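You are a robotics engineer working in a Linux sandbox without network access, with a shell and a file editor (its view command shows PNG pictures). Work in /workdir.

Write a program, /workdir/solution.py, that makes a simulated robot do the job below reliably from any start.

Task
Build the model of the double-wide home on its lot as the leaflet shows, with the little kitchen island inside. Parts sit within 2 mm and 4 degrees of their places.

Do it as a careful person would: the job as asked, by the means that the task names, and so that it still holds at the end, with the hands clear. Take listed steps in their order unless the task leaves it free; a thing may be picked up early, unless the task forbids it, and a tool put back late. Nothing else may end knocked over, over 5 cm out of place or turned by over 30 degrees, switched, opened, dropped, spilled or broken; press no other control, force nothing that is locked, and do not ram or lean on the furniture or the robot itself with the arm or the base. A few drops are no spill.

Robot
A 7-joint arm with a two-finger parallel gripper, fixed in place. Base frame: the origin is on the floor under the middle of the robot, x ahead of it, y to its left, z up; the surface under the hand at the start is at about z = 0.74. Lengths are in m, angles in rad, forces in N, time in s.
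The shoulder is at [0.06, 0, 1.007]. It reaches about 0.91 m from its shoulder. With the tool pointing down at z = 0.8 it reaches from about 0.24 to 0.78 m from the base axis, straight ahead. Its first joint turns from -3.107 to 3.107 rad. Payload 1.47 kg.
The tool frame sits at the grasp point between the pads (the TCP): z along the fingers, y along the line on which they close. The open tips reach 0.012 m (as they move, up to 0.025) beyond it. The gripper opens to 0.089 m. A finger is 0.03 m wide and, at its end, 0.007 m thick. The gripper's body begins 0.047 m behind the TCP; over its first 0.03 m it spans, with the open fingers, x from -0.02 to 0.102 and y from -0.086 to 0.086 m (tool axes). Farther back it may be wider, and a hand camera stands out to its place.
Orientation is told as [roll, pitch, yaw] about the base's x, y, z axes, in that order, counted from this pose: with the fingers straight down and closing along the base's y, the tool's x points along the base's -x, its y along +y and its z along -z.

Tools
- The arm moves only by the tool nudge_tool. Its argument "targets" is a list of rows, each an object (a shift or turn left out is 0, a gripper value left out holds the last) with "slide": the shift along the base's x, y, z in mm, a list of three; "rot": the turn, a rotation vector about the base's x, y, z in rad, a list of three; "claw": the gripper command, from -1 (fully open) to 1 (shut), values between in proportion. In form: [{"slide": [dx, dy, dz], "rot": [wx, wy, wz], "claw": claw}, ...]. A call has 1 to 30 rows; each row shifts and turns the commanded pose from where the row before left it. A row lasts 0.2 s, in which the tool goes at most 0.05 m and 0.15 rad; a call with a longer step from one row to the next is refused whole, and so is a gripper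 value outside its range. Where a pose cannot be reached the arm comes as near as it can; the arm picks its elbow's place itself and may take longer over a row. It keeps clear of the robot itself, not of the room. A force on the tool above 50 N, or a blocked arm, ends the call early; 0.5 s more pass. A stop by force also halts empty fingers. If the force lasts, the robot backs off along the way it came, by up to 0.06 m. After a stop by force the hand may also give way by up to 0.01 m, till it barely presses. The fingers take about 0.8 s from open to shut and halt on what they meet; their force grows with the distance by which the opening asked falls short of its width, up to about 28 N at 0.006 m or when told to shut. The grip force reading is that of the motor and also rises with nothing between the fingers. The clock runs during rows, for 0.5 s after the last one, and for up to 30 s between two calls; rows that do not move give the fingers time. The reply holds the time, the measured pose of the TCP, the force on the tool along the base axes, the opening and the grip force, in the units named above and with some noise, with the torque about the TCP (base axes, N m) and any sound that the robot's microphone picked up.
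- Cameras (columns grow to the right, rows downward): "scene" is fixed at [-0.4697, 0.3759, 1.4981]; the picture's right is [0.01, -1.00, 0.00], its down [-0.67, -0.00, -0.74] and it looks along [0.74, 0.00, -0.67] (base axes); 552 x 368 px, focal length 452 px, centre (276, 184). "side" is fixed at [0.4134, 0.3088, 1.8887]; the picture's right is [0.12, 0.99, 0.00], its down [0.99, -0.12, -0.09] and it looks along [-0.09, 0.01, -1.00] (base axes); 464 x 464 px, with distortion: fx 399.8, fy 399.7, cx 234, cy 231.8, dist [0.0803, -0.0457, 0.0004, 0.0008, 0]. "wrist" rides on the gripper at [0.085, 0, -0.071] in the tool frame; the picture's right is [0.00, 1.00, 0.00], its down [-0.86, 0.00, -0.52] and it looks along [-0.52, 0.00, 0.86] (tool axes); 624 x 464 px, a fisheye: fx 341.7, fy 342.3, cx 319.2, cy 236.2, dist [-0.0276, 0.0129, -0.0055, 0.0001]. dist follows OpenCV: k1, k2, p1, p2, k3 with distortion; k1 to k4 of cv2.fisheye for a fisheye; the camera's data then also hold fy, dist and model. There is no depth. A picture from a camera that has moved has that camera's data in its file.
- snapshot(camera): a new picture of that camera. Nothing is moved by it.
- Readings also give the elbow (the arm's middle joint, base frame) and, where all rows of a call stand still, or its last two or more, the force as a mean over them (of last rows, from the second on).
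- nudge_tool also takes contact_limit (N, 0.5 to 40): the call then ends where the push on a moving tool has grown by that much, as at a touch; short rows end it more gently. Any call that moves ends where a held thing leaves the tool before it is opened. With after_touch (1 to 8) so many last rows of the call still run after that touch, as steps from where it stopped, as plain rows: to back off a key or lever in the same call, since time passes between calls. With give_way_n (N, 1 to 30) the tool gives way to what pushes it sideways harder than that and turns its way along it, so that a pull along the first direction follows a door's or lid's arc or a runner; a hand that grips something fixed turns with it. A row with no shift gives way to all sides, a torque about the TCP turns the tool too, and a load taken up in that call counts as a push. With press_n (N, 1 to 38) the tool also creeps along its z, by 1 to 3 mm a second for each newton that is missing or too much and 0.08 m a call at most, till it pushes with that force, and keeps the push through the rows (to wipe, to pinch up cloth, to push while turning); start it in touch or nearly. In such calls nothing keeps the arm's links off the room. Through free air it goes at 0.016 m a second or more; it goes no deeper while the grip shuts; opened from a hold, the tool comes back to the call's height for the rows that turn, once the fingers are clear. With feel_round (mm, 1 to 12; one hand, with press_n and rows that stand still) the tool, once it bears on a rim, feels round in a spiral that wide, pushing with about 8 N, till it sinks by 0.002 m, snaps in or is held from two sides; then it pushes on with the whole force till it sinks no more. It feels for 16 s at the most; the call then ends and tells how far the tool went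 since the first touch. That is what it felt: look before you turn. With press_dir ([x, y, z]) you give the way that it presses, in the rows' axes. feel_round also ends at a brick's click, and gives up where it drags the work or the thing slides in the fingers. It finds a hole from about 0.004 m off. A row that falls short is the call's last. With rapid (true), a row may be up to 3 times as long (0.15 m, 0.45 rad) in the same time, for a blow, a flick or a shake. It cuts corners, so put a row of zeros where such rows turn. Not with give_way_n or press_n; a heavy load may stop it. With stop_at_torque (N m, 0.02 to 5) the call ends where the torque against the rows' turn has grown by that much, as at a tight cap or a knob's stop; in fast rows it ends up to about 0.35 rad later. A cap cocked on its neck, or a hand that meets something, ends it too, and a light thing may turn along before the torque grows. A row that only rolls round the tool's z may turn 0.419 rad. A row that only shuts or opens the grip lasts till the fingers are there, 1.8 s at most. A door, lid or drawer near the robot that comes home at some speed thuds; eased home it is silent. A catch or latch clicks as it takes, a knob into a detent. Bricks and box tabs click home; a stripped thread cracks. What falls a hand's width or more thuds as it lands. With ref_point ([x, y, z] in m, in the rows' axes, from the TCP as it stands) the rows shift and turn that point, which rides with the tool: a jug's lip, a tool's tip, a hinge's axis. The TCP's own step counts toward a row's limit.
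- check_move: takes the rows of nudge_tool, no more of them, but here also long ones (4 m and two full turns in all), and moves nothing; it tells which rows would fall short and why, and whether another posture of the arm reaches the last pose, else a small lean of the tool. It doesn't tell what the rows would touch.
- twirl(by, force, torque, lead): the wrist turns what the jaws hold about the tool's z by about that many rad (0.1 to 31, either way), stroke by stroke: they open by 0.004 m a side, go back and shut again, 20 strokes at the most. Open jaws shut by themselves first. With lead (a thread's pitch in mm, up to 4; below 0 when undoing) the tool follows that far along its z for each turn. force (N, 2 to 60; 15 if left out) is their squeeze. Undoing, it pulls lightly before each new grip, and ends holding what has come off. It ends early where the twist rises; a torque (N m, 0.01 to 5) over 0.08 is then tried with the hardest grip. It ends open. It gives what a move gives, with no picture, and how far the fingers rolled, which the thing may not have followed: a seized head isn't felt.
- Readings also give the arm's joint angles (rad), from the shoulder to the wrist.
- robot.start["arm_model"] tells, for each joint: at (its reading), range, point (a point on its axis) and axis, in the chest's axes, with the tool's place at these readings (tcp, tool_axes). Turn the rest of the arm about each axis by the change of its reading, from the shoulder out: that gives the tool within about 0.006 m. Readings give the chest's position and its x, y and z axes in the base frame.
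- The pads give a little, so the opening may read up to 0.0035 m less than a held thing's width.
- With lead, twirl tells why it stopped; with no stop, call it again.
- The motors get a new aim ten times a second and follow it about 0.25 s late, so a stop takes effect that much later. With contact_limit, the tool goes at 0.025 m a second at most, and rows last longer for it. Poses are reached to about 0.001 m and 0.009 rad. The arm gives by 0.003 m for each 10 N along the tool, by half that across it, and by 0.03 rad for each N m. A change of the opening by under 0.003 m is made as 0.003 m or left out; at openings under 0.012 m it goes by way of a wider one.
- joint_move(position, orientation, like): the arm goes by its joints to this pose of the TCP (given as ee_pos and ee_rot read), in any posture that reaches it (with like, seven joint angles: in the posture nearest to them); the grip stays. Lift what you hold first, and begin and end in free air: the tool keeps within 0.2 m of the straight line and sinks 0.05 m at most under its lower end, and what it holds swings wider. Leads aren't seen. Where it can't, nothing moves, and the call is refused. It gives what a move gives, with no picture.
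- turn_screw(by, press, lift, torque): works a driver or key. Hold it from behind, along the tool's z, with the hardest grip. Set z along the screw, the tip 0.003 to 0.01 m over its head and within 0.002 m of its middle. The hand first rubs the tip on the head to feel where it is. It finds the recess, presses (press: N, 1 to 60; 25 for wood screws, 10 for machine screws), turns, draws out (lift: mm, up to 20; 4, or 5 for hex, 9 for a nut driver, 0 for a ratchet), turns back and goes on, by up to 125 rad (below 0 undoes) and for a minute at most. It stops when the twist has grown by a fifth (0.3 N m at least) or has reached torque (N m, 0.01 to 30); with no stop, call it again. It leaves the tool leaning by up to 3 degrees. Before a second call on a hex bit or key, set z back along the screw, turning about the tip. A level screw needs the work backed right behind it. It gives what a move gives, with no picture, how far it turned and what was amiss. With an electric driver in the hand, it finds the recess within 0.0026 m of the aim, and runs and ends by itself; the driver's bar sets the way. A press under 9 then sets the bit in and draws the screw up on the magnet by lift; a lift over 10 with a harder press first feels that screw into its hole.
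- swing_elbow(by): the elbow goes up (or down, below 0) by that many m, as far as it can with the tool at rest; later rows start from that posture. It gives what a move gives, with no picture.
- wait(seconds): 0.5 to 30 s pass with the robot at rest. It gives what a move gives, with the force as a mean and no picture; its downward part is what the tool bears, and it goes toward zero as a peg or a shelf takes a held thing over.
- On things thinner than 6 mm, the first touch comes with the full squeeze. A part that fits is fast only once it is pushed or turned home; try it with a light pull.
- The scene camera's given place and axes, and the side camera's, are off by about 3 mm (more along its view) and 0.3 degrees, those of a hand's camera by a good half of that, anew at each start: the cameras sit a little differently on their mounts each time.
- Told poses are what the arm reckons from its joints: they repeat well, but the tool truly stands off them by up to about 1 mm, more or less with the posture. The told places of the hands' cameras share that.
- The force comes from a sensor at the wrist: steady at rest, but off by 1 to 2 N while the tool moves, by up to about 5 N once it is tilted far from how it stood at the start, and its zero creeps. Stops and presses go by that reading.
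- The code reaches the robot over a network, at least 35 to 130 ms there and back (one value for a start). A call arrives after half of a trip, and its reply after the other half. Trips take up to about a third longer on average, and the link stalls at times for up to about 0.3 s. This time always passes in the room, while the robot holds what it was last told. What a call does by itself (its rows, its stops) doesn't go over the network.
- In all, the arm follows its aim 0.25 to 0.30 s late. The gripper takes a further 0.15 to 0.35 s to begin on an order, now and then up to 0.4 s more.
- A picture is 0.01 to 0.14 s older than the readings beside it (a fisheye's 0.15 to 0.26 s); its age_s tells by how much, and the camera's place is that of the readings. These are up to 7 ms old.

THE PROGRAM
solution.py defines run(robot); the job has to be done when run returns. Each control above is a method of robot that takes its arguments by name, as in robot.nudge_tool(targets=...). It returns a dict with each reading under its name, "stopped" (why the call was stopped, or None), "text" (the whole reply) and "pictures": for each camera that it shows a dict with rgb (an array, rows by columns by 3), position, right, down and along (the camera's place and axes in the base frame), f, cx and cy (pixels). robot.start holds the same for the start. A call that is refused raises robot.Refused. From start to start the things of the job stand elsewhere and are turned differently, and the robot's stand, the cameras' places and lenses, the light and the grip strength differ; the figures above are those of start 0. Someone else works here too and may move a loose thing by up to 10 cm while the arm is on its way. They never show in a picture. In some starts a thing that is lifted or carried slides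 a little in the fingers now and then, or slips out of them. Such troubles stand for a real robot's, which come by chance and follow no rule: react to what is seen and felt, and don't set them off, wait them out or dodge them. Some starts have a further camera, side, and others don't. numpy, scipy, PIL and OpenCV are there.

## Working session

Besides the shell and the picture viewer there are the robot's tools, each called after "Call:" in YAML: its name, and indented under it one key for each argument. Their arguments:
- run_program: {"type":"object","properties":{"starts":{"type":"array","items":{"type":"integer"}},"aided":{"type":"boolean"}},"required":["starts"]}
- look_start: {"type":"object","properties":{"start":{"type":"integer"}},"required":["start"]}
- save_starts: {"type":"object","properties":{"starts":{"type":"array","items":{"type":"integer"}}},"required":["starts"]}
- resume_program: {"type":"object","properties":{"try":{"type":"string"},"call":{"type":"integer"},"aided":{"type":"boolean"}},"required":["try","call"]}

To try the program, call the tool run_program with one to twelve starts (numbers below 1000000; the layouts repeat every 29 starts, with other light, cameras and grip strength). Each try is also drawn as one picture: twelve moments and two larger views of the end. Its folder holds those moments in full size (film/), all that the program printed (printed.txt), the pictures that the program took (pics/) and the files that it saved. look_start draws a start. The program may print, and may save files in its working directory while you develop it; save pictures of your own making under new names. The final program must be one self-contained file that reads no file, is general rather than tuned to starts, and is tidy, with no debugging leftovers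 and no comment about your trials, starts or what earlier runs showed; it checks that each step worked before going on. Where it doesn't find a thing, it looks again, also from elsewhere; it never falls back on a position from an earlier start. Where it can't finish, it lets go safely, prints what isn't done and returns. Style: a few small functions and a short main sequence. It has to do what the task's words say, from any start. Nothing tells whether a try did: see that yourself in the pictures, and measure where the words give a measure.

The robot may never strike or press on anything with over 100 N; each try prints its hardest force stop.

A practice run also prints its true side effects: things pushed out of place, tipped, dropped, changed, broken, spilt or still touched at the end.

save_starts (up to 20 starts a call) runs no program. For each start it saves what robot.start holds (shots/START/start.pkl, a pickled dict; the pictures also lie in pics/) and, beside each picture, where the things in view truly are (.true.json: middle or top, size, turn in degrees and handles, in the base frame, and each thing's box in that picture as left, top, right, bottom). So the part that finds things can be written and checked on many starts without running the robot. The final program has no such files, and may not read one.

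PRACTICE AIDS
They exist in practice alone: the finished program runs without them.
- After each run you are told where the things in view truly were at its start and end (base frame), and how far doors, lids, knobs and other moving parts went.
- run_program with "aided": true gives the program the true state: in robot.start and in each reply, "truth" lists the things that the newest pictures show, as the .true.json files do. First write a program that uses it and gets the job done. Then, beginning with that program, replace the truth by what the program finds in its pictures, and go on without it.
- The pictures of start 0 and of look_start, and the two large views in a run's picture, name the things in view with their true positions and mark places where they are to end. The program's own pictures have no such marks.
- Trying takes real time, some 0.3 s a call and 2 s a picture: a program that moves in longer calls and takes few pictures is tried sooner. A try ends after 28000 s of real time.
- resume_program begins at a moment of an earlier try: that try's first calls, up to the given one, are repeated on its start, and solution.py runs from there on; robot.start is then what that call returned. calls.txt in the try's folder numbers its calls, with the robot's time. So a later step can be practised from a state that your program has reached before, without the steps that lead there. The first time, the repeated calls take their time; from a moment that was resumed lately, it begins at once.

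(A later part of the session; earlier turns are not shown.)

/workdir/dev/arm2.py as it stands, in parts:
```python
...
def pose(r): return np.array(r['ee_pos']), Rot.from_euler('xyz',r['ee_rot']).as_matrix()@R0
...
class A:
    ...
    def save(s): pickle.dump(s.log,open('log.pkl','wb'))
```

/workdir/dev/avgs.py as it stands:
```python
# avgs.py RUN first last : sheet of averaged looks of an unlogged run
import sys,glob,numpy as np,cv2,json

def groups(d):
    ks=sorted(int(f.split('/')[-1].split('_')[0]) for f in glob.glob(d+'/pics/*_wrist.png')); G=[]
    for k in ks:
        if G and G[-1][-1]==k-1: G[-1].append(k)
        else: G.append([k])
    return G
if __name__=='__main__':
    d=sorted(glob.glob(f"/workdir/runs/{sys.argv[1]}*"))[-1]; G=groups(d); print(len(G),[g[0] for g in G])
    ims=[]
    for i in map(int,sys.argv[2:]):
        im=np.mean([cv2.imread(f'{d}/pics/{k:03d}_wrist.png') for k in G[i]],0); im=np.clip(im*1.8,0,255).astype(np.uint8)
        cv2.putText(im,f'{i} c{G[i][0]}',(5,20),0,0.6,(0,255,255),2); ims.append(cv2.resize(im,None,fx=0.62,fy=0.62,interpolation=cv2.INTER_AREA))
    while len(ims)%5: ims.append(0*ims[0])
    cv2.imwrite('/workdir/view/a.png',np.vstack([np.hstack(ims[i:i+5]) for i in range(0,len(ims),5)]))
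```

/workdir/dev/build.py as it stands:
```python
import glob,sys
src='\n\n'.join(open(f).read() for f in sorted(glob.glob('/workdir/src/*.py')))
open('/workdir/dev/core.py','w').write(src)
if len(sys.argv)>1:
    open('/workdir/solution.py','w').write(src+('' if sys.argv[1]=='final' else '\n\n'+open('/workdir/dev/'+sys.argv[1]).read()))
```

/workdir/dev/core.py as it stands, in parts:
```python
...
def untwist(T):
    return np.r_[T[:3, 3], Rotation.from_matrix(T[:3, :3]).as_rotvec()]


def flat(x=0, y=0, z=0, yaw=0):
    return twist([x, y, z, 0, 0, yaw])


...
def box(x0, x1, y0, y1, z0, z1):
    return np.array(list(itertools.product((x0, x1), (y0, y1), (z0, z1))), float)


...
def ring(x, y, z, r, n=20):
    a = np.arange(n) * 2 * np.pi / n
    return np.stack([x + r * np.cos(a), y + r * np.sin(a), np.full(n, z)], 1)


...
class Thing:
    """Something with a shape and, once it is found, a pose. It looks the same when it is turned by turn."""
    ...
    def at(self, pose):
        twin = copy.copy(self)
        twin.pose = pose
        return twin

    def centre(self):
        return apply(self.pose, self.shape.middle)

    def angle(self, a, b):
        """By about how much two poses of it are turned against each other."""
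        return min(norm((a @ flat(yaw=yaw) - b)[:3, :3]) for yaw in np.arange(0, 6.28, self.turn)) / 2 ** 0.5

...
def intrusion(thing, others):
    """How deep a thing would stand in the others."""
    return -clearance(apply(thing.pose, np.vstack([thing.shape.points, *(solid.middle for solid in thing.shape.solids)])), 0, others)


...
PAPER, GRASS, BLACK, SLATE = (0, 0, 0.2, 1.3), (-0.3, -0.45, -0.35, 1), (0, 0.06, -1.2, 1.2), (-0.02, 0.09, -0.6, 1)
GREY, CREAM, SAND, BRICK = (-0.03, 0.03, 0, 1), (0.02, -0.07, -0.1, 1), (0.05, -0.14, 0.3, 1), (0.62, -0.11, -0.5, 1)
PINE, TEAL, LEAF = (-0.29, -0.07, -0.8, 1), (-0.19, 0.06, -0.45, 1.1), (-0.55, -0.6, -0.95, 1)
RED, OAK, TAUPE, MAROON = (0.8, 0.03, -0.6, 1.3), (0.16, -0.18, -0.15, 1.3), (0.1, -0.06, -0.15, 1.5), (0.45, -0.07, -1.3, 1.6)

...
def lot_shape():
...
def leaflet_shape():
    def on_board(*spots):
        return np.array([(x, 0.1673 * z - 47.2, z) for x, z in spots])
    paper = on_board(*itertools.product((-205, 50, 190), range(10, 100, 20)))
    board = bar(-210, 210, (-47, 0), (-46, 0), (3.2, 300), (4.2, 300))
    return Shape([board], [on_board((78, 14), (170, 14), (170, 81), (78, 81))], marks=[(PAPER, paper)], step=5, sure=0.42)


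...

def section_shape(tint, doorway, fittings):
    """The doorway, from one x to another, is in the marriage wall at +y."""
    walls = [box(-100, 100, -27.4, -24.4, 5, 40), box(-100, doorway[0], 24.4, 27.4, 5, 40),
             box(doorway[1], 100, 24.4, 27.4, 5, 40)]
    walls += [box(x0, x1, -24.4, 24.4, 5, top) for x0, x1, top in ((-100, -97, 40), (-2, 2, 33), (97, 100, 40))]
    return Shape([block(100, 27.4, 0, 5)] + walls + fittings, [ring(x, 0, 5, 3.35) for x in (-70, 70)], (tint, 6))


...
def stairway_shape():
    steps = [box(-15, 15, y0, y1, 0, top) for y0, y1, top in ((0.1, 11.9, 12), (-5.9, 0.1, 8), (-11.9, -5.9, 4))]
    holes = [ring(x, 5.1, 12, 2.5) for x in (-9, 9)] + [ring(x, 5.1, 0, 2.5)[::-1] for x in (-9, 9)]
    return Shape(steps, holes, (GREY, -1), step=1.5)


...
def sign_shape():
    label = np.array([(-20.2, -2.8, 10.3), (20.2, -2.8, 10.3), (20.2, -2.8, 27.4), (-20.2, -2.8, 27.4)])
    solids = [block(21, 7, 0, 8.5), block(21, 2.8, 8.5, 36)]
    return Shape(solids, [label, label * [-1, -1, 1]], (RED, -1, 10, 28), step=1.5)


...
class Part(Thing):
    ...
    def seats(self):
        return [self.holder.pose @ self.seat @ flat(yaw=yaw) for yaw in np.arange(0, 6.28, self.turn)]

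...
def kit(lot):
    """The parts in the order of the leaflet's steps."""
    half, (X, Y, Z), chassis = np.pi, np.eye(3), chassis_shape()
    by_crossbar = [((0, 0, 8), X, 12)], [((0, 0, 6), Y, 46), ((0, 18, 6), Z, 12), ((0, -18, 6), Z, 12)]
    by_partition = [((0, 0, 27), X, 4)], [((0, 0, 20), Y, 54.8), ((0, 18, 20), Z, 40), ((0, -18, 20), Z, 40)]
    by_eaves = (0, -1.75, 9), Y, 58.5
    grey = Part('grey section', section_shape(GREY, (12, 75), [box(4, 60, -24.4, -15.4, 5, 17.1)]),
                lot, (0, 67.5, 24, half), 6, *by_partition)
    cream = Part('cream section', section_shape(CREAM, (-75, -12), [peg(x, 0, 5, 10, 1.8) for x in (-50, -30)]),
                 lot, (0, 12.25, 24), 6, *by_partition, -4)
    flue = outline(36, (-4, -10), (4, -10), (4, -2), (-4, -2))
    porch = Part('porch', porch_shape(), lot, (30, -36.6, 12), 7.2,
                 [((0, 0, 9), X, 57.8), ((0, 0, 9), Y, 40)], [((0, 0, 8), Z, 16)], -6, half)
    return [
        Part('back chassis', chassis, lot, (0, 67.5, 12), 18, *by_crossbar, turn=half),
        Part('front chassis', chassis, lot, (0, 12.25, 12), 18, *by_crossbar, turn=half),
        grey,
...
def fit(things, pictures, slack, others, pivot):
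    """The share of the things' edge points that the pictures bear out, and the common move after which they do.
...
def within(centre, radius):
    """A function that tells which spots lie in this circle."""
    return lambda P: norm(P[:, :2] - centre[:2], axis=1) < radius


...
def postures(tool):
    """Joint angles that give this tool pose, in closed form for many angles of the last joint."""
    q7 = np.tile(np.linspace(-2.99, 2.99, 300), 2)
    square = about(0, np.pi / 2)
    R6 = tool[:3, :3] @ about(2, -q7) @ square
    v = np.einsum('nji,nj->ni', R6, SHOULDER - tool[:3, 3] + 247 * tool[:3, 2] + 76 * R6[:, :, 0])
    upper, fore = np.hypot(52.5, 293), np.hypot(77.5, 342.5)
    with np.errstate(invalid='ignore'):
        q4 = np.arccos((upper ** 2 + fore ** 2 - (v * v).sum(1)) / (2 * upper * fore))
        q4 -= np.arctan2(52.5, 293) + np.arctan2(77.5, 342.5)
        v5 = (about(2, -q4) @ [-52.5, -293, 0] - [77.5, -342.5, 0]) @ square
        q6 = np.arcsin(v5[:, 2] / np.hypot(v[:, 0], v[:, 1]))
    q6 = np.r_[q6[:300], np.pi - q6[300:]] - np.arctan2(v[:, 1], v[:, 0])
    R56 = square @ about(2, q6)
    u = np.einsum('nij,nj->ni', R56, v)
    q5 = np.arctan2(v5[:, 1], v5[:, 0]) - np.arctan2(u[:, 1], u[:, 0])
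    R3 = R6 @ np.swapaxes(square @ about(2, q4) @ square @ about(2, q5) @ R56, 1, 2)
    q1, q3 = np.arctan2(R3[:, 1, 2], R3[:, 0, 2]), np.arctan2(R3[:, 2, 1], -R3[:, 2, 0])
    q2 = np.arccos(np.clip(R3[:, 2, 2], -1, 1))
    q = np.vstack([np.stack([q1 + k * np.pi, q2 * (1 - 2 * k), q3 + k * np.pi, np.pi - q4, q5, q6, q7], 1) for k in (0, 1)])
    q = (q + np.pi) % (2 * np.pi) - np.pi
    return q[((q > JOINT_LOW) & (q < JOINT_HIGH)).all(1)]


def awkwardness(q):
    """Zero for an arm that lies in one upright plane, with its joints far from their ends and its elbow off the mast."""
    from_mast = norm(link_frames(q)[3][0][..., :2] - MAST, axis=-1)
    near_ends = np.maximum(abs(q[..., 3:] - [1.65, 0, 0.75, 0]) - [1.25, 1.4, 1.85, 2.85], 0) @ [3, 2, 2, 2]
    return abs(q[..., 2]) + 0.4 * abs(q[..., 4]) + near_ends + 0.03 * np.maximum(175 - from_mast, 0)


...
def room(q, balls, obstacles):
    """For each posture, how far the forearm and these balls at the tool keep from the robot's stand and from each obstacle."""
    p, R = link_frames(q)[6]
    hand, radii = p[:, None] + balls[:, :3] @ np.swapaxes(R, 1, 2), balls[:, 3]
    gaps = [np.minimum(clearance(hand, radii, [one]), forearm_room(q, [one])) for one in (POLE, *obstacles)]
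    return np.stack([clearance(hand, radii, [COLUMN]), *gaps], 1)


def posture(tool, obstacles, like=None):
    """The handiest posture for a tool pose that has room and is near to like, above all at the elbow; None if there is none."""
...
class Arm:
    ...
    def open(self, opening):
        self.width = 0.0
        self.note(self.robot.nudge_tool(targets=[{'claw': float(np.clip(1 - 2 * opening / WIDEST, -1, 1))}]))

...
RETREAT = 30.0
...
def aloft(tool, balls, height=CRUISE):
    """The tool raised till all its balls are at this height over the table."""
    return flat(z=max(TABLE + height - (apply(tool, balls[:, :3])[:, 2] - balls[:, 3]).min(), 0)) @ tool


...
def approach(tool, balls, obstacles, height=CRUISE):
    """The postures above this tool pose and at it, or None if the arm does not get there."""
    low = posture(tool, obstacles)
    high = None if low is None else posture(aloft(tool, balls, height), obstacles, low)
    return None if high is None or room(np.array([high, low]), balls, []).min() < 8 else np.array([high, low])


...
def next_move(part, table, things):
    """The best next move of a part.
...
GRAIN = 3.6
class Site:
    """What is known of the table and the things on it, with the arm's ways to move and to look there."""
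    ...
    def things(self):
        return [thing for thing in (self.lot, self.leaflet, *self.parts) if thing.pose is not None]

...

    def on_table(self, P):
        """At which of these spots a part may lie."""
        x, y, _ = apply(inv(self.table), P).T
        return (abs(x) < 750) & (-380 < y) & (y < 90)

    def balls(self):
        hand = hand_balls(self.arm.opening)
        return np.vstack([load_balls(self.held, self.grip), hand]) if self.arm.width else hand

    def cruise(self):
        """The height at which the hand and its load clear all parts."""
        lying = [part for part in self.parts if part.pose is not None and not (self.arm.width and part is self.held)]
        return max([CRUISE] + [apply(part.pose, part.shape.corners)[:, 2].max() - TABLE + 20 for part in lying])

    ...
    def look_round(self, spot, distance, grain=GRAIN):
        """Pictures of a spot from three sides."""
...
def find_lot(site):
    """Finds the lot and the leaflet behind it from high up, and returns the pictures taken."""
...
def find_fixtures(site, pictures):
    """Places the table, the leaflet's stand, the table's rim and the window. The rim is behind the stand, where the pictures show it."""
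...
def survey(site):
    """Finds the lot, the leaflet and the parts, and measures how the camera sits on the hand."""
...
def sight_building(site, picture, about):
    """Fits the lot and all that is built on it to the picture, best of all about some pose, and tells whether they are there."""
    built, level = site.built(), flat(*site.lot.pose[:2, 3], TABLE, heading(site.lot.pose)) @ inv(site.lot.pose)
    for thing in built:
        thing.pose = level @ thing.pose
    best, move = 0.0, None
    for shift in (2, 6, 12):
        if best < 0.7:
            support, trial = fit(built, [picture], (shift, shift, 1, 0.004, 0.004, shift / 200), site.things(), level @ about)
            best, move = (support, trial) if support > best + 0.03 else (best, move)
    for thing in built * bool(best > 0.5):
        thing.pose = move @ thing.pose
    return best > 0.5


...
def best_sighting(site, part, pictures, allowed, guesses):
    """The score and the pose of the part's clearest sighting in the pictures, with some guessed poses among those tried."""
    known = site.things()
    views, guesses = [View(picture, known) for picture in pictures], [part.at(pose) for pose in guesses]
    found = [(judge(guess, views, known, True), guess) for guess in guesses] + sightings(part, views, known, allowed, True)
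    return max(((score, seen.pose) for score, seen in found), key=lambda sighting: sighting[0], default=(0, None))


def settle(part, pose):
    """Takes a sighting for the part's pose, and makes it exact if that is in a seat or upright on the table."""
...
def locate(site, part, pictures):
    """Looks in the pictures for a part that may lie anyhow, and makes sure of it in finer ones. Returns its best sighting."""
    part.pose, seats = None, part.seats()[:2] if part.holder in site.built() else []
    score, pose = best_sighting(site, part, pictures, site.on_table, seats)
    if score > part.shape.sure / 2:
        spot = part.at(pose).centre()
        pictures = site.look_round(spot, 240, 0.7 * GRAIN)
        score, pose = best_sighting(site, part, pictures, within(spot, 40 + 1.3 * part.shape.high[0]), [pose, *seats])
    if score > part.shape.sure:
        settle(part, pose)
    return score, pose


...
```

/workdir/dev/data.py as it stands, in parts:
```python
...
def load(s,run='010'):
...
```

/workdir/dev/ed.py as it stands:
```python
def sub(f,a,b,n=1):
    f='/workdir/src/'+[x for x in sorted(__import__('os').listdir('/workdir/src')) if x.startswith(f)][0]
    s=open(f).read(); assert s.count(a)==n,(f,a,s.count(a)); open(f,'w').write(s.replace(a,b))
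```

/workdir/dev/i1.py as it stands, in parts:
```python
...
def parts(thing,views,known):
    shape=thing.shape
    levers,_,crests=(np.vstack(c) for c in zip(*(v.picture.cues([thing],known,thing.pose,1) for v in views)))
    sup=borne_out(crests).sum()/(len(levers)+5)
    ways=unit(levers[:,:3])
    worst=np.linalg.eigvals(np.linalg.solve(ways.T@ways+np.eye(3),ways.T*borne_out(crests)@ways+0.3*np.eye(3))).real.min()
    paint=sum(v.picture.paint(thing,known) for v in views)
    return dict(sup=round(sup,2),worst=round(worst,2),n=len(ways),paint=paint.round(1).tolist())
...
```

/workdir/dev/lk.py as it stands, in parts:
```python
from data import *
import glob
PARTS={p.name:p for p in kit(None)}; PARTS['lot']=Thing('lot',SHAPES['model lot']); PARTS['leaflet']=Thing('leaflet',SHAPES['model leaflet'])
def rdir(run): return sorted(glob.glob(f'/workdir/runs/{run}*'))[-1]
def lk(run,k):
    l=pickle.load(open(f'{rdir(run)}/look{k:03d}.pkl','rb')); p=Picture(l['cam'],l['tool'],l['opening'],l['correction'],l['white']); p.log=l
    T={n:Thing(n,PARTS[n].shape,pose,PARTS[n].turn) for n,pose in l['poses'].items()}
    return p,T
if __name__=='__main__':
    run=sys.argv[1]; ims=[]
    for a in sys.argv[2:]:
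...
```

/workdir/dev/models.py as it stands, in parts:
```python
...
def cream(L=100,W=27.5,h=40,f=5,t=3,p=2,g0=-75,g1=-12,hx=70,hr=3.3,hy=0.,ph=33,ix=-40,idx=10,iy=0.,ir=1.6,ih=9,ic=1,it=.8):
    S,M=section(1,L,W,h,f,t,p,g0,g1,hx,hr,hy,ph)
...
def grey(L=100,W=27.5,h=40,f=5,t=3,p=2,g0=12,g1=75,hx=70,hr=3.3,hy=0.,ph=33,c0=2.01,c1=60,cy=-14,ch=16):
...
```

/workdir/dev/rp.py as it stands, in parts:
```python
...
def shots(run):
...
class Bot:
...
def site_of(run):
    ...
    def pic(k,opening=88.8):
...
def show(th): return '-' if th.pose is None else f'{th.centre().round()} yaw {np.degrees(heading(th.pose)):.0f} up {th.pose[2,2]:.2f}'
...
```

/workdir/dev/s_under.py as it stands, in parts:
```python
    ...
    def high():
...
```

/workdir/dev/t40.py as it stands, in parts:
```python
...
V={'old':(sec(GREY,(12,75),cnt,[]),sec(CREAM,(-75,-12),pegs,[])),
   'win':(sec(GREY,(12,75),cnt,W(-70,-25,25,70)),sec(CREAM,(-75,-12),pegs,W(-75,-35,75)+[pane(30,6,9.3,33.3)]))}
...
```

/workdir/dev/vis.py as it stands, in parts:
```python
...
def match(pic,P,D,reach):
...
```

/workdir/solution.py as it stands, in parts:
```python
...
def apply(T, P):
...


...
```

```bash
cd /workdir/dev; export OMP_NUM_THREADS=1 OPENBLAS_NUM_THREADS=1; cat > t42.py <<'EOF'
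from lk import *
import core
np.set_printoptions(precision=2,suppress=True,linewidth=170)
run='043_start3030'
p,T=lk(run,59); l=p.log
class A: pass
site=Site.__new__(Site); site.lot=Thing('lot',lot_shape(),l['poses']['lot']); site.leaflet=Thing('leaflet',leaflet_shape(),l['poses']['leaflet']); site.parts=kit(site.lot)
for q in site.parts: q.pose=l['poses'].get(q.name)
find_fixtures(site,[]); site.arm=A(); site.arm.width=0; site.arm.opening=28
print('cruise',site.cruise())
part=site.parts[6]; things=site.things()+site.fixtures
for i in range(3):
    m=next_move(part,site.table,things); tool=part.pose@m.reach; back=tool@flat(z=-RETREAT)
    print(m.cost,tool[:3,3],approach(back,site.balls(),site.fixtures,site.cruise()) is not None, approach(tool,site.balls(),site.fixtures,site.cruise()) is not None)
    for t in (tool,back,aloft(back,site.balls(),site.cruise())):
        q=posture(t,site.fixtures); print('   ',t[:3,3],q,None if q is None else (awkwardness(q),room(q[None],site.balls(),[])))
    part.shunned.append(m.grip)
EOF
python3 t42.py; for r in $(ls -d ../runs/0[234]*/ | xargs -n1 basename); do [ -f ../runs/$r/trace.txt ] && grep -H "fit:sight_building" ../runs/$r/trace.txt; done | python3 -c "
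import sys,re,collections,numpy as np
B=collections.defaultdict(float); E={}
for l in sys.stdin:
    m=re.match(r'../runs/(\S+)/trace.txt:\[(\d+) .*lot\+(\d+) (\S+) sh(\S+) .*truth-est \[([^\]]*)\]',l)
    if m:
        k=m[1],int(m[2]),int(m[3]); 
        if float(m[4])>B[k]: B[k]=float(m[4]); E[k]=(m[5],m[6])
v=np.array(list(B.values())); print(len(v),np.percentile(v,[0,0.1,0.5,1,5,50]))
for k in sorted(B,key=B.get)[:25]: print(k,B[k],E[k])"; grep -c "out of reach\|no free way\|refuses" ../runs/0[34]*/printed.txt | grep -v ":0"
```

```text
cruise 115.0
1.629886856259183 [ 393.17 -278.06  788.1 ] False False
    [ 393.17 -278.06  788.1 ] [-0.72  0.2   0.02  2.38 -0.01  0.56 -2.21] (np.float64(0.027565643057487054), array([[15., 15.]]))
    [ 393.17 -278.06  818.1 ] [-0.74  0.13  0.04  2.37 -0.01  0.65 -2.21] (np.float64(0.046166745835583264), array([[15., 15.]]))
    [ 393.17 -278.06  880.37] [ 0.71 -0.01 -1.41  2.31 -0.01  0.83 -2.21] (np.float64(1.4129893439482957), array([[15., 15.]]))
2.2262952414186286 [ 393.17 -278.06  788.1 ] False False
    [ 393.17 -278.06  788.1 ] [-0.71  0.2   0.02  2.38 -0.01  0.56  0.93] (np.float64(0.020890624647916224), array([[15., 15.]]))
    [ 393.17 -278.06  818.1 ] [-0.73  0.13  0.03  2.37 -0.01  0.65  0.93] (np.float64(0.034993354091586146), array([[15., 15.]]))
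    [ 393.17 -278.06  880.37] [ 0.66 -0.   -1.36  2.31 -0.01  0.83  0.93] (np.float64(1.3620114864514943), array([[15., 15.]]))
2.829886856259183 [ 393.17 -278.06  788.1 ] False False
    [ 393.17 -278.06  788.1 ] [-0.72  0.2   0.02  2.38 -0.01  0.56 -2.21] (np.float64(0.027565643057487054), array([[15., 15.]]))
    [ 393.17 -278.06  818.1 ] [-0.74  0.13  0.04  2.37 -0.01  0.65 -2.21] (np.float64(0.046166745835583264), array([[15., 15.]]))
    [ 393.17 -278.06  880.37] [ 0.71 -0.01 -1.41  2.31 -0.01  0.83 -2.21] (np.float64(1.4129893439482957), array([[15., 15.]]))
3838 [0.4     0.48674 0.54    0.58    0.66    0.79   ]
('028_start135', 1176, 7) 0.4 ('0.17', '-7.2  0.3  0.5')
('028_start167', 605, 4) 0.44 ('0.17', '-0.2 -0.2 -0.4')
('028_start131', 405, 7) 0.45 ('0.20', '-6.7 -5.7  0.9')
('028_start135', 1061, 6) 0.47 ('0.09', '-0.3  0.1 -0.6')
('028_start135', 942, 5) 0.49 ('0.17', '-0.6 -0.1 -0.2')
('024_start134', 164, 2) 0.5 ('0.18', '-0.4  0.8 -0.5')
('028_start135', 527, 2) 0.5 ('0.17', '-0.1 -0.2 -0.1')
('035_start313', 409, 7) 0.5 ('0.20', '-2.6  0.2 -0.8')
('025_start118', 57, 0) 0.51 ('0.21', '-19.3 -15.5   0.1')
('025_start118', 60, 0) 0.51 ('0.21', '-18.3 -15.1   0.1')
('028_start135', 939, 5) 0.51 ('0.16', '-0.5 -0.1 -0.2')
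('028_start135', 1015, 5) 0.51 ('0.17', '-0.5 -0.4 -0.1')
('028_start135', 1018, 5) 0.51 ('0.17', '-0.3 -0.2  0.2')
('028_start135', 1403, 11) 0.52 ('0.05', '-0.7 -1.   0.1')
('043_start3030', 177, 2) 0.52 ('0.26', ' 0.7  0.3 -0.2')
('043_start3030', 181, 2) 0.52 ('0.26', ' 0.8  0.3 -0.3')
('024_start134', 337, 6) 0.53 ('0.11', '-0.5  0.1 -0.2')
('025_start121', 132, 2) 0.53 ('0.17', ' 0.4  0.2 -0.4')
('028_start135', 1400, 11) 0.53 ('0.05', '-1.  -0.8 -0.3')
('024_start134', 153, 2) 0.54 ('0.15', ' 0.2  0.7 -0.4')
('025_start118', 53, 0) 0.54 ('0.30', '-19.3 -16.    0.7')
('025_start121', 129, 2) 0.54 ('0.17', ' 0.1 -0.3  0.1')
('028_start135', 1027, 5) 0.54 ('0.17', ' 0.8  0.1 -0.3')
('028_start135', 1490, 12) 0.54 ('0.05', '-0.4 -0.6  0.4')
('024_start134', 301, 5) 0.55 ('0.18', ' 0.1  0.6 -0.1')
../runs/033_start302/printed.txt:1
../runs/034_start308/printed.txt:1
../runs/038_start1006/printed.txt:1
../runs/038_start1024/printed.txt:1
../runs/041_start2008/printed.txt:1
../runs/042_start3018/printed.txt:1
../runs/042_start3030/printed.txt:3
../runs/043_start3030/printed.txt:2
```

```bash
cd /workdir/dev; export OMP_NUM_THREADS=1 OPENBLAS_NUM_THREADS=1; cp -r ../src src_v6; cat > t43.py <<'EOF'
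# supports of the lot's fit when the lot is believed to be where it is not
from lk import *
rng=np.random.default_rng(int(sys.argv[1])); out=[]
runs=[d.split('/')[-1] for d in sorted(glob.glob('/workdir/runs/0[34]*')) if glob.glob(d+'/look060.pkl')]
while len(out)<110:
    run=rng.choice(runs); k=rng.integers(8,len(glob.glob(rdir(run)+'/look*.pkl')))
    p,T=lk(run,k); l=p.log
    if l['by']!='sight' or not l['held']: continue
    a=rng.uniform(0,6.28); d=rng.uniform(20,100); lot=T['lot'].pose
    M=lot@flat(d*np.cos(a),d*np.sin(a),0,rng.normal()*0.1)@inv(lot)
    built=[T[n] for n in l['built'] if n!=l['held']]
    for t in built: t.pose=M@t.pose
    res=[fit(built,[p],(s,s,1,0.004,0.004,s/200),list(T.values()),lot) for s in (2,6,12)]
    out.append([r[0] for r in res])
np.save(f'/tmp/f{sys.argv[1]}.npy',out)
EOF
(python3 t43.py 0 & python3 t43.py 1; wait); python3 -c "
import numpy as np
A=np.vstack([np.load(f'/tmp/f{k}.npy') for k in(0,1)]); print(np.percentile(A,[50,90,97,100],axis=0).round(2))
for t in(.5,.45,.42,.4): print(t,(A.max(1)>t).mean().round(3),(A[:,0]>t).mean().round(3))"
```

```text
[[0.22 0.29 0.34]
 [0.35 0.46 0.7 ]
 [0.44 0.56 0.83]
 [0.58 0.84 0.89]]
0.5 0.168 0.014
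0.45 0.277 0.027
0.42 0.332 0.055
0.4 0.377 0.064
```

```bash
cd /workdir/dev; export OMP_NUM_THREADS=1 OPENBLAS_NUM_THREADS=1; python3 - <<'EOF'
from ed import sub
sub('20','''GREY, CREAM, SAND, BRICK = (-0.03, 0.03, 0, 1), (0.02, -0.07, -0.1, 1), (0.05, -0.14, 0.3, 1), (0.62, -0.11, -0.5, 1)
PINE, TEAL, LEAF = (-0.29, -0.07, -0.8, 1), (-0.19, 0.06, -0.45, 1.1), (-0.55, -0.6, -0.95, 1)
''','''GREY, CREAM, SAND, BRICK = (-0.03, 0.03, 0, 1.5), (0.02, -0.07, -0.1, 1.5), (0.05, -0.14, 0.3, 1), (0.62, -0.11, -0.5, 1)
PINE, TEAL, LEAF, STONE = (-0.29, -0.07, -0.8, 1), (-0.19, 0.06, -0.45, 1.1), (-0.55, -0.6, -0.95, 1), (-0.03, 0.03, 0, 1)
''')
sub('20','holes, (GREY, -1), step=1.5)','holes, (STONE, -1), step=1.5)')
sub('20','''def section_shape(tint, doorway, fittings):
    """The doorway, from one x to another, is in the marriage wall at +y."""
''','''def panel(x, half, y, z0, z1):
    """An upright outline that faces -y."""
    return np.array([(x - half, y, z0), (x + half, y, z0), (x + half, y, z1), (x - half, y, z1)])


def section_shape(tint, doorway, fittings, windows, doors=()):
    """The doorway, from one x to another, is in the marriage wall at +y. The windows and doors are drawn on the wall opposite."""
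    drawn = [panel(x, 10.7, -27.6, 14.3, 30.5) for x in windows] + [panel(x, 6, -27.6, 9.3, 33.3) for x in doors]
''')
sub('20','walls + fittings, [ring(x, 0, 5, 3.35) for x in (-70, 70)], (tint, 6))','walls + fittings, drawn + [ring(x, 0, 5, 3.35) for x in (-70, 70)], (tint, 6))')
sub('20','''    label = np.array([(-20.2, -2.8, 10.3), (20.2, -2.8, 10.3), (20.2, -2.8, 27.4), (-20.2, -2.8, 27.4)])
''','''    label = panel(0, 20.2, -2.8, 10.3, 27.4)
''')
sub('20','[box(4, 60, -24.4, -15.4, 5, 17.1)]),','[box(4, 60, -24.4, -15.4, 5, 17.1)], (-70, -25, 25, 70)),')
sub('20','for x in (-50, -30)]),','for x in (-50, -30)], (-75, -35, 75), [30]),')
sub('40','''    q = (q + np.pi) % (2 * np.pi) - np.pi
''','''    in_line = abs(q[:, 1]) < 0.03  # The first and third joints then turn about the same axis.
    q[in_line, :3] = np.stack([q[:, 0] + q[:, 2], q[:, 1] * np.cos(q[:, 2]), 0 * q[:, 2]], 1)[in_line]
    q = (q + np.pi) % (2 * np.pi) - np.pi
''')
sub('60','''    """Fits the lot and all that is built on it to the picture, best of all about some pose, and tells whether they are there."""
''','''    """Fits the lot and all that is built on it to the picture, best of all about some pose, and tells whether they are there.

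    In shade, fewer edges show; these are enough where they lie just as expected.
    """
''')
sub('60','best, move = 0.0, None\n','best, move = 0.0, np.eye(4)\n')
sub('60','''    for thing in built * bool(best > 0.5):
        thing.pose = move @ thing.pose
    return best > 0.5
''','''    there = best > (0.4 if norm((move @ about - about)[:3, 3]) < 2 else 0.5)
    for thing in built * bool(there):
        thing.pose = move @ thing.pose
    return there
''')
sub('60','''    def on_table(self, P):''','''    def rivals(self, part):
        """The missing parts that might be taken for this one."""
        return [other for other in self.parts if other.pose is None and other.shape is not part.shape
                and np.allclose(other.shape.high[:2], part.shape.high[:2])]

    def on_table(self, P):''')
sub('60','''        pictures = site.look_round(spot, 240, 0.7 * GRAIN)
        score, pose = best_sighting(site, part, pictures, within(spot, 40 + 1.3 * part.shape.high[0]), [pose, *seats])
''','''        finer, near = site.look_round(spot, 240, 0.7 * GRAIN), within(spot, 40 + 1.3 * part.shape.high[0])
        score, pose = best_sighting(site, part, finer, near, [pose, *seats])
        for rival in site.rivals(part):
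            better, place = best_sighting(site, rival, finer, near, [pose, pose @ flat(yaw=np.pi)])
            if better > max(score, rival.shape.sure) and intrusion(rival.at(place), [part.at(pose)]) > 1:
                settle(rival, place)
                return locate(site, part, pictures)
''')
EOF
python3 build.py; python3 t42.py | grep -v "^ "; cat > t44.py <<'EOF'
import rp,core,sys,glob
from core import *
core.search=lambda *a:None
_s=core.sightings; R={}
def sightings(thing,*a):
    r=_s(thing,*a); R[thing.name]=r; return r
core.sightings=sightings
for d in sorted(glob.glob('/workdir/runs/042*'))[int(sys.argv[1])::2]:
    run=d.split('/')[-1]; site=rp.site_of(run); survey(site); o=[]
    for p in site.parts[2:4]:
        if p.pose is None: o.append('-'); continue
        here=[(s,n,t) for n in('grey section','cream section') for s,t in R[n] if norm(t.centre()-p.centre())<20]
        own=max(s for s,n,t in here if n==p.name and p.angle(p.pose,t.pose)<0.5); oth=max([s for s,n,t in here if n!=p.name or p.angle(p.pose,t.pose)>0.5],default=0)
        o.append(f'{rp.show(p)} {own:.2f}/{oth:.2f}')
    print(run,*o,[p.name for p in site.parts if p.pose is None],flush=True)
EOF
(python3 t44.py 0 & python3 t44.py 1; wait)
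```

```text
cruise 115.0
1.629886856259183 [ 393.17 -278.06  788.1 ] True True
2.2262952414186286 [ 393.17 -278.06  788.1 ] True True
2.829886856259183 [ 393.17 -278.06  788.1 ] True True
042_start3018 [-17. 701. 752.] yaw -92 up 1.00 0.62/0.44 [ 68. 577. 752.] yaw 40 up 1.00 0.65/0.48 []
042_start3021 [ 14. 608. 752.] yaw -125 up 1.00 0.61/0.48 [105. 539. 752.] yaw 41 up 1.00 0.62/0.46 []
042_start3024 [ 19. 590. 752.] yaw 51 up 1.00 0.64/0.51 [110. 559. 752.] yaw 44 up 1.00 0.66/0.52 []
042_start3027 [-18. 658. 752.] yaw -48 up 1.00 0.64/0.53 [101. 539. 752.] yaw 45 up 1.00 0.72/0.57 []
042_start3030 [380. 502. 752.] yaw -14 up 1.00 0.53/0.43 [413. 353. 752.] yaw 3 up 1.00 0.58/0.49 []
042_start3034 - - ['grey section', 'cream section', 'island', 'chimney roof', 'ridge cap', 'porch', 'stairway', 'canopy', 'sign', 'tree']
042_start3037 [ 84. 570. 752.] yaw 44 up 1.00 0.65/0.53 [133. 491. 752.] yaw 40 up 1.00 0.70/0.52 ['tree']
042_start3040 [-25. 624. 752.] yaw -112 up 1.00 0.73/0.50 [ 68. 529. 752.] yaw 44 up 1.00 0.71/0.54 ['canopy']
042_start3041 [382. 472. 752.] yaw -94 up 1.00 0.47/0.37 [421. 320. 752.] yaw -2 up 1.00 0.56/0.43 ['ridge cap', 'canopy', 'sign']
042_start3043 [ 49. 652. 752.] yaw 60 up 1.00 0.67/0.56 [122. 587. 752.] yaw 43 up 1.00 0.68/0.50 []
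```

```bash
cd /workdir/dev; export OMP_NUM_THREADS=1 OPENBLAS_NUM_THREADS=1; cat > t45.py <<'EOF'
import rp,core,sys,glob
from core import *
core.search=lambda *a:None
for run in ('042_start3034','042_start3041'):
    S=rp.shots(run); print(run,[np.round(S[k]()['position'],2).tolist() for k in range(1,12)])
    site=rp.site_of(run); _i=core.identify
    def identify(things,*a):
        _i(things,*a); print('  k',site.k,[(t.name,rp.show(t)) for t in things[:1]])
    core.identify=identify; survey(site); core.identify=_i; print([p.name for p in site.parts if p.pose is None],site.white)
EOF
python3 t45.py; python3 avgs.py 042_start3041 1 2 3 4 5 6 7 8 9 10 >/dev/null
```

```text
042_start3034 [[0.45, 0.16, 1.2], [0.38, 0.18, 1.0], [0.38, 0.02, 1.0], [0.44, 0.54, 1.03], [0.44, 0.35, 1.03], [0.45, -0.15, 1.03], [0.45, -0.31, 1.03], [0.38, 0.39, 0.95], [0.38, 0.39, 0.87], [0.38, 0.39, 0.84], [0.36, 0.1, 0.96]]
  k 1 [('lot', '[383.  98. 746.] yaw -89 up 1.00')]
  k 1 [('leaflet', '[564. 167. 890.] yaw -90 up 1.00')]
  k 7 [('leaflet', '[565. 166. 890.] yaw -90 up 1.00')]
  k 7 [('back chassis', '[386. 303. 746.] yaw 5 up 1.00')]
[] [56.   54.15 50.83]
042_start3041 [[0.45, 0.16, 1.2], [0.4, 0.02, 1.0], [0.4, -0.14, 1.0], [0.45, 0.38, 1.03], [0.45, 0.38, 1.03], [0.45, 0.19, 1.03], [0.45, -0.31, 1.03], [0.45, -0.47, 1.03], [0.37, 0.08, 0.97], [0.37, 0.08, 0.97], [0.37, 0.08, 0.89]]
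  k 1 [('lot', '[396. -60. 746.] yaw -94 up 1.00')]
  k 1 [('leaflet', '[568.  -7. 890.] yaw -90 up 1.00')]
  k 7 [('leaflet', '[569.  -8. 890.] yaw -90 up 1.00')]
  k 7 [('back chassis', '[373. 139. 746.] yaw 180 up 1.00')]
['ridge cap', 'canopy', 'sign'] [86.34 77.39 70.63]
```

View /workdir/view/a.png

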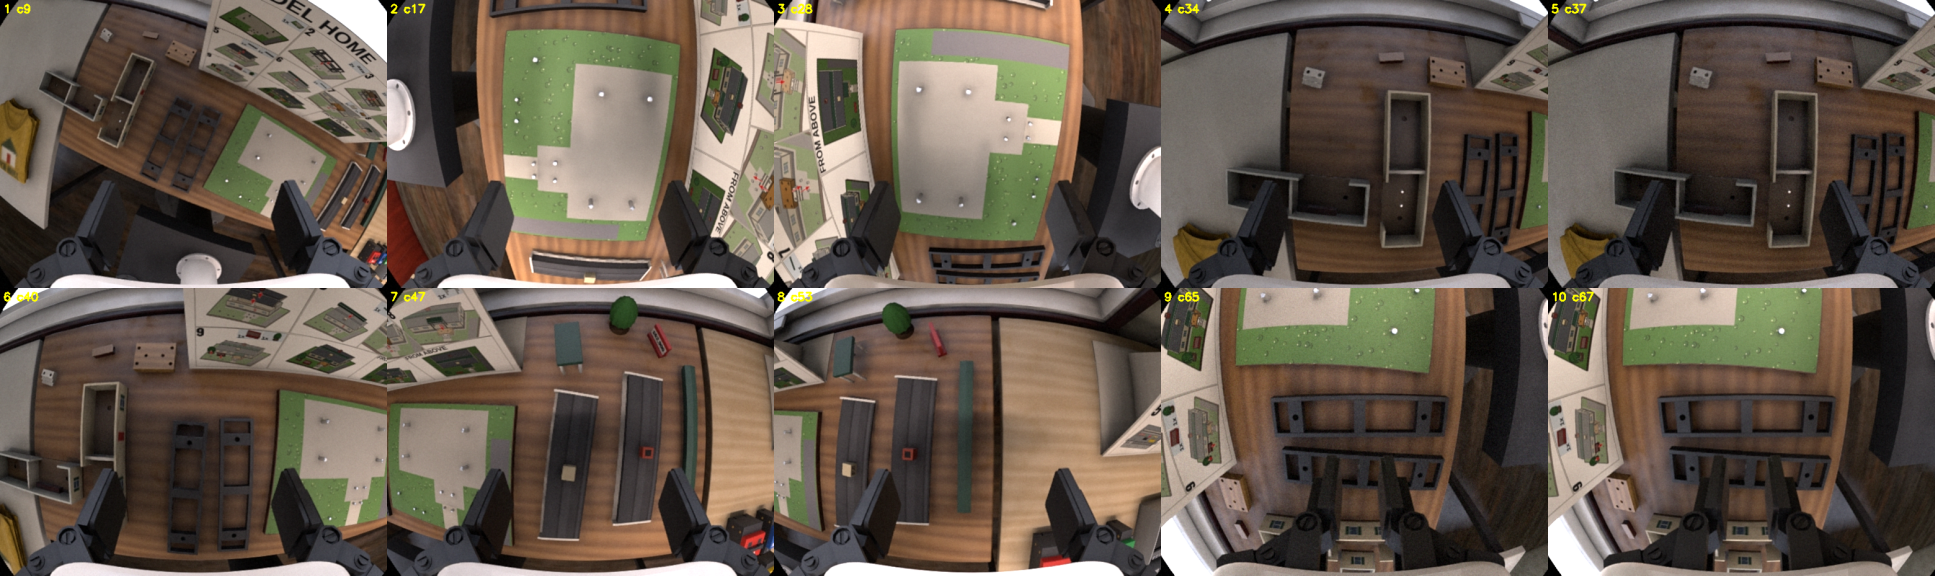

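```bash
cd /workdir/dev; export OMP_NUM_THREADS=1 OPENBLAS_NUM_THREADS=1; cat > t46.py <<'EOF'
import rp,core,sys,glob
from core import *
_s=core.sightings
def sightings(thing,*a):
    r=_s(thing,*a); print(f'{thing.name} {max([s for s,_ in r],default=0):.2f}',end=' '); return r
core.sightings=sightings
for seed in range(12):
    core.RANDOM=np.random.default_rng(seed); site=rp.site_of('042_start3034')
    try: find_lot(site)
    except Failed as e: print(e)
    print('-> k',site.k,rp.show(site.lot),rp.show(site.leaflet))
EOF
python3 t46.py &
cat > t47.py <<'EOF'
# locate with both sections missing: cream lying on its side / upright, grey upright
import rp,core,sys,time
from core import *
core.search=lambda *a:None
site=rp.site_of('042_start3030'); survey(site); grey,cream=site.parts[2:4]
for p in site.parts[:2]: p.pose=p.seats()[0]
_b=core.best_sighting
def bs(site,part,*a):
    r=_b(site,part,*a); print('   ',part.name,f'{r[0]:.2f}',rp.show(part.at(r[1]))); return r
core.best_sighting=bs
for a,b in(((119,120,121),(122,123,124)),((79,80,81),(82,83,84))):
    for first in(grey,cream):
        grey.pose=cream.pose=None; site.look_round=lambda *x:[site.pic(k) for k in b]; t=time.time()
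        locate(site,first,[site.pic(k) for k in a]); print(first.name,'=>',rp.show(grey),'|',rp.show(cream),f'{time.time()-t:.0f}s')
EOF
python3 t47.py > /tmp/b; wait; cat /tmp/b
```

```text
lot 0.49 leaflet 0.63 -> k 1 [383.  98. 746.] yaw -89 up 1.00 [564. 167. 890.] yaw -90 up 1.00
lot 0.50 leaflet 0.64 -> k 1 [383.  98. 746.] yaw -89 up 1.00 [564. 166. 890.] yaw -90 up 1.00
lot 0.53 leaflet 0.63 -> k 1 [383.  98. 746.] yaw -89 up 1.00 [564. 167. 890.] yaw -90 up 1.00
lot 0.51 leaflet 0.63 -> k 1 [383.  98. 746.] yaw -89 up 1.00 [564. 167. 890.] yaw -90 up 1.00
lot 0.49 leaflet 0.63 -> k 1 [383.  98. 746.] yaw -89 up 1.00 [564. 167. 890.] yaw -90 up 1.00
lot 0.52 leaflet 0.63 -> k 1 [383.  98. 746.] yaw -89 up 1.00 [564. 167. 890.] yaw -90 up 1.00
lot 0.51 leaflet 0.63 -> k 1 [383.  98. 746.] yaw -89 up 1.00 [564. 167. 890.] yaw -90 up 1.00
lot 0.51 leaflet 0.63 -> k 1 [383.  98. 746.] yaw -89 up 1.00 [564. 167. 890.] yaw -90 up 1.00
lot 0.51 leaflet 0.63 -> k 1 [383.  98. 746.] yaw -89 up 1.00 [564. 167. 890.] yaw -90 up 1.00
lot 0.49 leaflet 0.63 -> k 1 [383.  98. 746.] yaw -89 up 1.00 [564. 166. 890.] yaw -90 up 1.00
lot 0.51 leaflet 0.63 -> k 1 [383.  98. 746.] yaw -89 up 1.00 [564. 167. 890.] yaw -90 up 1.00
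lot 0.51 leaflet 0.63 -> k 1 [383.  98. 746.] yaw -89 up 1.00 [564. 167. 890.] yaw -90 up 1.00
    grey section 0.43 [456. 273. 770.] yaw -69 up -0.00
    grey section 0.51 [380. 503. 752.] yaw -14 up 1.00
    cream section 0.39 [383. 503. 752.] yaw -14 up 1.00
grey section => [380. 503. 752.] yaw -14 up 1.00 | - 46s
    cream section 0.50 [457. 270. 768.] yaw -69 up -0.00
    cream section 0.47 [457. 270. 769.] yaw -69 up 0.00
    grey section 0.40 [455. 273. 770.] yaw -69 up 0.00
cream section => - | [457. 270. 769.] yaw -69 up 0.00 47s
    grey section 0.58 [431. 304. 752.] yaw 90 up 1.00
    grey section 0.58 [431. 304. 752.] yaw 90 up 1.00
    cream section 0.62 [427. 303. 751.] yaw -90 up 1.00
    grey section 0.58 [380. 502. 751.] yaw -14 up 1.00
    grey section 0.58 [380. 502. 751.] yaw -13 up 1.00
grey section => [380. 502. 752.] yaw -13 up 1.00 | [427. 302. 752.] yaw -90 up 1.00 74s
    cream section 0.66 [427. 302. 751.] yaw -90 up 1.00
    cream section 0.63 [427. 303. 751.] yaw -90 up 1.00
    grey section 0.58 [431. 304. 751.] yaw 90 up 1.00
cream section => - | [427. 302. 752.] yaw -90 up 1.00 45s
```

```bash
cd /workdir/dev; export OMP_NUM_THREADS=1 OPENBLAS_NUM_THREADS=1; cat > t48.py <<'EOF'
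import rp,core,sys,glob,pickle
from core import *
core.search=lambda *a:None
for run in('042_start3021','042_start3027'): survey(rp.site_of(run))
site=rp.site_of('042_start3034'); pickle.dump(core.RANDOM,open('/tmp/rng.pkl','wb'))
_s=core.sightings
def sightings(thing,*a):
    r=_s(thing,*a)
    if thing.name in('lot','leaflet'): print(site.k,thing.name,[(round(float(s),2),rp.show(t)) for s,t in sorted(r,key=lambda x:-x[0])[:3]])
    return r
core.sightings=sightings
survey(site); print(site.white,rp.show(site.lot),rp.show(site.leaflet),untwist(site.correction),[p.name for p in site.parts if p.pose is None])
EOF
python3 t48.py
```

```text
1 lot [(0.51, '[383.  98. 746.] yaw -89 up 1.00'), (0.18, '[383.  99. 746.] yaw 91 up 1.00'), (0.18, '[381. 138. 746.] yaw 91 up 1.00')]
1 leaflet [(0.41, '[572. 183. 890.] yaw -93 up 1.00'), (0.36, '[574. 189. 890.] yaw -95 up 1.00'), (0.33, '[628.  93. 890.] yaw -87 up 1.00')]
2 leaflet [(0.26, '[564. 195. 890.] yaw -90 up 1.00'), (0.22, '[572. 162. 890.] yaw -95 up 1.00'), (0.19, '[564. 284. 890.] yaw -90 up 1.00')]
3 leaflet [(0.31, '[555. 166. 890.] yaw -85 up 1.00'), (0.27, '[552. 166. 890.] yaw -84 up 1.00'), (0.19, '[671. 150. 890.] yaw -110 up 1.00')]
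4 leaflet [(0.21, '[652. 116. 890.] yaw -80 up 1.00'), (0.19, '[671.  89. 890.] yaw -79 up 1.00'), (0.14, '[387. 746. 890.] yaw -85 up 1.00')]
5 leaflet [(0.42, '[565. 167. 890.] yaw -90 up 1.00'), (0.25, '[634.  19. 890.] yaw -91 up 1.00'), (0.22, '[649.  25. 890.] yaw -85 up 1.00')]
11 leaflet [(0.55, '[565. 166. 890.] yaw -90 up 1.00'), (0.25, '[565. 284. 890.] yaw -90 up 1.00'), (0.25, '[680. -38. 890.] yaw -82 up 1.00')]
[56.03 54.09 50.74] [383.  97. 746.] yaw -89 up 1.00 [565. 166. 890.] yaw -90 up 1.00 [ 0.79 -0.17 -2.33 -0.   -0.    0.  ] ['grey section', 'cream section', 'island', 'chimney roof', 'ridge cap', 'porch', 'stairway', 'canopy', 'sign', 'tree']
```

```bash
cd /workdir/dev; export OMP_NUM_THREADS=1 OPENBLAS_NUM_THREADS=1; cat > t49.py <<'EOF'
from t40 import *
rng=np.random.default_rng(int(sys.argv[1])); out={}
runs=[d.split('/')[-1] for d in sorted(glob.glob('/workdir/runs/04*')) if glob.glob(d+'/look060.pkl')]
for run in runs[int(sys.argv[1])::2]:
  for k in range(8,len(glob.glob(rdir(run)+'/look*.pkl')),2):
    p,T=lk(run,k); l=p.log
    if l['by'] not in('sight','check_seat') or not {'grey section','cream section'}<=set(T): continue
    O={**T,**{n:Thing(n,s,T[n].pose) for n,s in zip(('grey section','cream section'),V['old'])}}
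    if l['held'] in('grey section','cream section'):
        r=[fit([X[l['held']]],[p],(0.3,0.4,0.08,0.003,0.001,0.003),list(X.values()),p.tool) for X in(O,T)]; c=T[l['held']].centre(); kind='load'
    elif l['held'] and 'grey section' in l['built']:
        r=[fit([X[n] for n in l['built'] if n!=l['held']],[p],(2,2,1,0.004,0.004,0.01),list(X.values()),T['lot'].pose) for X in(O,T)]; c=T[l['held']].centre(); kind='building'
    else: continue
    out.setdefault(kind,[]).append([r[0][0],r[1][0],*(T['lot'].pose[:3,:3].T@(apply(r[1][1],c)-apply(r[0][1],c)))])
np.set_printoptions(precision=2,suppress=True)
for k,v in out.items(): v=np.array(v); print(k,len(v),'mean',v.mean(0),'min',v.min(0),'max',v.max(0))
EOF
(python3 t49.py 0 & python3 t49.py 1; wait); python3 build.py final; awk 'length>150' ../solution.py | wc -l; diff dev/final_v6.txt solution.py 2>/dev/null | wc -l; cp ../solution.py final_v7.txt
```

```text
load 15 mean [ 0.83  0.83  0.   -0.01 -0.  ] min [ 0.76  0.76 -0.04 -0.04 -0.01] max [0.88 0.88 0.04 0.02 0.  ]
building 65 mean [0.76 0.76 0.02 0.02 0.02] min [ 0.66  0.66 -0.47 -0.13 -0.3 ] max [0.87 0.88 0.96 0.42 0.43]
load 15 mean [ 0.79  0.79  0.01 -0.01 -0.  ] min [ 0.69  0.69 -0.01 -0.06 -0.04] max [0.87 0.87 0.06 0.03 0.  ]
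building 71 mean [ 0.75  0.75  0.01  0.02 -0.02] min [ 0.6   0.6  -0.77 -0.52 -1.01] max [0.85 0.85 0.73 1.33 0.23]
0
0
```

Call:
run_program:
  starts: [3059,3044,3045,3046,3048,3051,3054,3057,3060,3062,3065,3068]

```text
start 3059: the simulator could not run this start; take another

start 3044: the simulator could not run this start; take another

start 3045: the simulator could not run this start; take another

start 3046: the simulator could not run this start; take another

start 3048: the simulator could not run this start; take another

start 3051: the simulator could not run this start; take another

start 3054: the simulator could not run this start; take another

start 3057: the simulator could not run this start; take another

start 3060: the simulator could not run this start; take another

start 3062: the simulator could not run this start; take another

start 3065: the simulator could not run this start; take another

start 3068: the simulator could not run this start; take another
```

```bash
df -h /workdir /tmp | cat; free -m; du -sh /workdir/runs /workdir/shots /workdir/dev; ls /workdir/runs | tail -5; ps aux --sort=-%cpu | head -6 | cut -c1-160; cd /workdir; time python3 -c "import solution; print('loads')"; md5sum solution.py dev/final_v7.txt
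```

```text
Filesystem      Size  Used Avail Use% Mounted on
/dev/vda        252G   24G   58G  30% /
/dev/vda        252G   24G   58G  30% /
               total        used        free      shared  buff/cache   available
Mem:            3984         390        2811          13        1039        3594
Swap:              0           0           0
22G	/workdir/runs
122M	/workdir/shots
1.9M	/workdir/dev
044_start3059
044_start3060
044_start3062
044_start3065
044_start3068
USER       PID %CPU %MEM    VSZ   RSS TTY      STAT START   TIME COMMAND
root        51  0.5  0.0      0     0 ?        S    Dec26   7:07 [kswapd0]
root     17662  0.4  0.0      0     0 ?        I    14:15   0:00 [kdamond.0]
root         1  0.4  0.3  67432 14976 ?        S<Ll Dec26   5:43 /process_api --firecracker-init --addr 0.0.0.0:2024 --max-ws-buffer-size 32768 --block-local-co
root     15810  0.0  0.0      0     0 ?        I    13:03   0:04 [kworker/0:2-cgroup_pidlist_destroy]
loads
0f73d88018f4c9ba807b57dab47ba1db  solution.py
0f73d88018f4c9ba807b57dab47ba1db  dev/final_v7.txt
real	0m0.557s
user	0m0.549s
sys	0m0.101s
```

```bash
cd /workdir/runs; for d in 044*; do echo "$d: $(ls $d | tr '\n' ' ') pics $(ls $d/pics 2>/dev/null | wc -l) $(stat -c %y $d | cut -c12-19) last $(ls -t --time-style=full-iso -l $d/pics 2>/dev/null | sed -n 2p | awk '{print $7,$9}')"; done; cat 044*/printed.txt 2>/dev/null | head
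```

```text
044_start3044: pics printed.txt solution.py  pics 38 13:40:47 last 00:00:00.000000000 000_scene.json
044_start3045: pics printed.txt solution.py  pics 20 13:40:27 last 00:00:00.000000000 000_scene.json
044_start3046: pics printed.txt solution.py  pics 20 13:40:50 last 00:00:00.000000000 000_scene.json
044_start3048: pics printed.txt solution.py  pics 64 13:40:50 last 00:00:00.000000000 000_scene.json
044_start3051: pics printed.txt solution.py  pics 20 13:40:06 last 00:00:00.000000000 000_scene.json
044_start3054: pics printed.txt solution.py  pics 40 13:40:05 last 00:00:00.000000000 000_scene.json
044_start3057: pics printed.txt solution.py  pics 22 13:40:04 last 00:00:00.000000000 000_scene.json
044_start3059: pics printed.txt solution.py  pics 20 13:40:24 last 00:00:00.000000000 000_scene.json
044_start3060: pics printed.txt solution.py  pics 22 13:40:21 last 00:00:00.000000000 000_scene.json
044_start3062: pics printed.txt solution.py  pics 52 13:40:43 last 00:00:00.000000000 000_scene.json
044_start3065: pics printed.txt solution.py  pics 78 13:40:06 last 00:00:00.000000000 000_scene.json
044_start3068: pics printed.txt solution.py  pics 34 13:40:27 last 00:00:00.000000000 000_scene.json
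```

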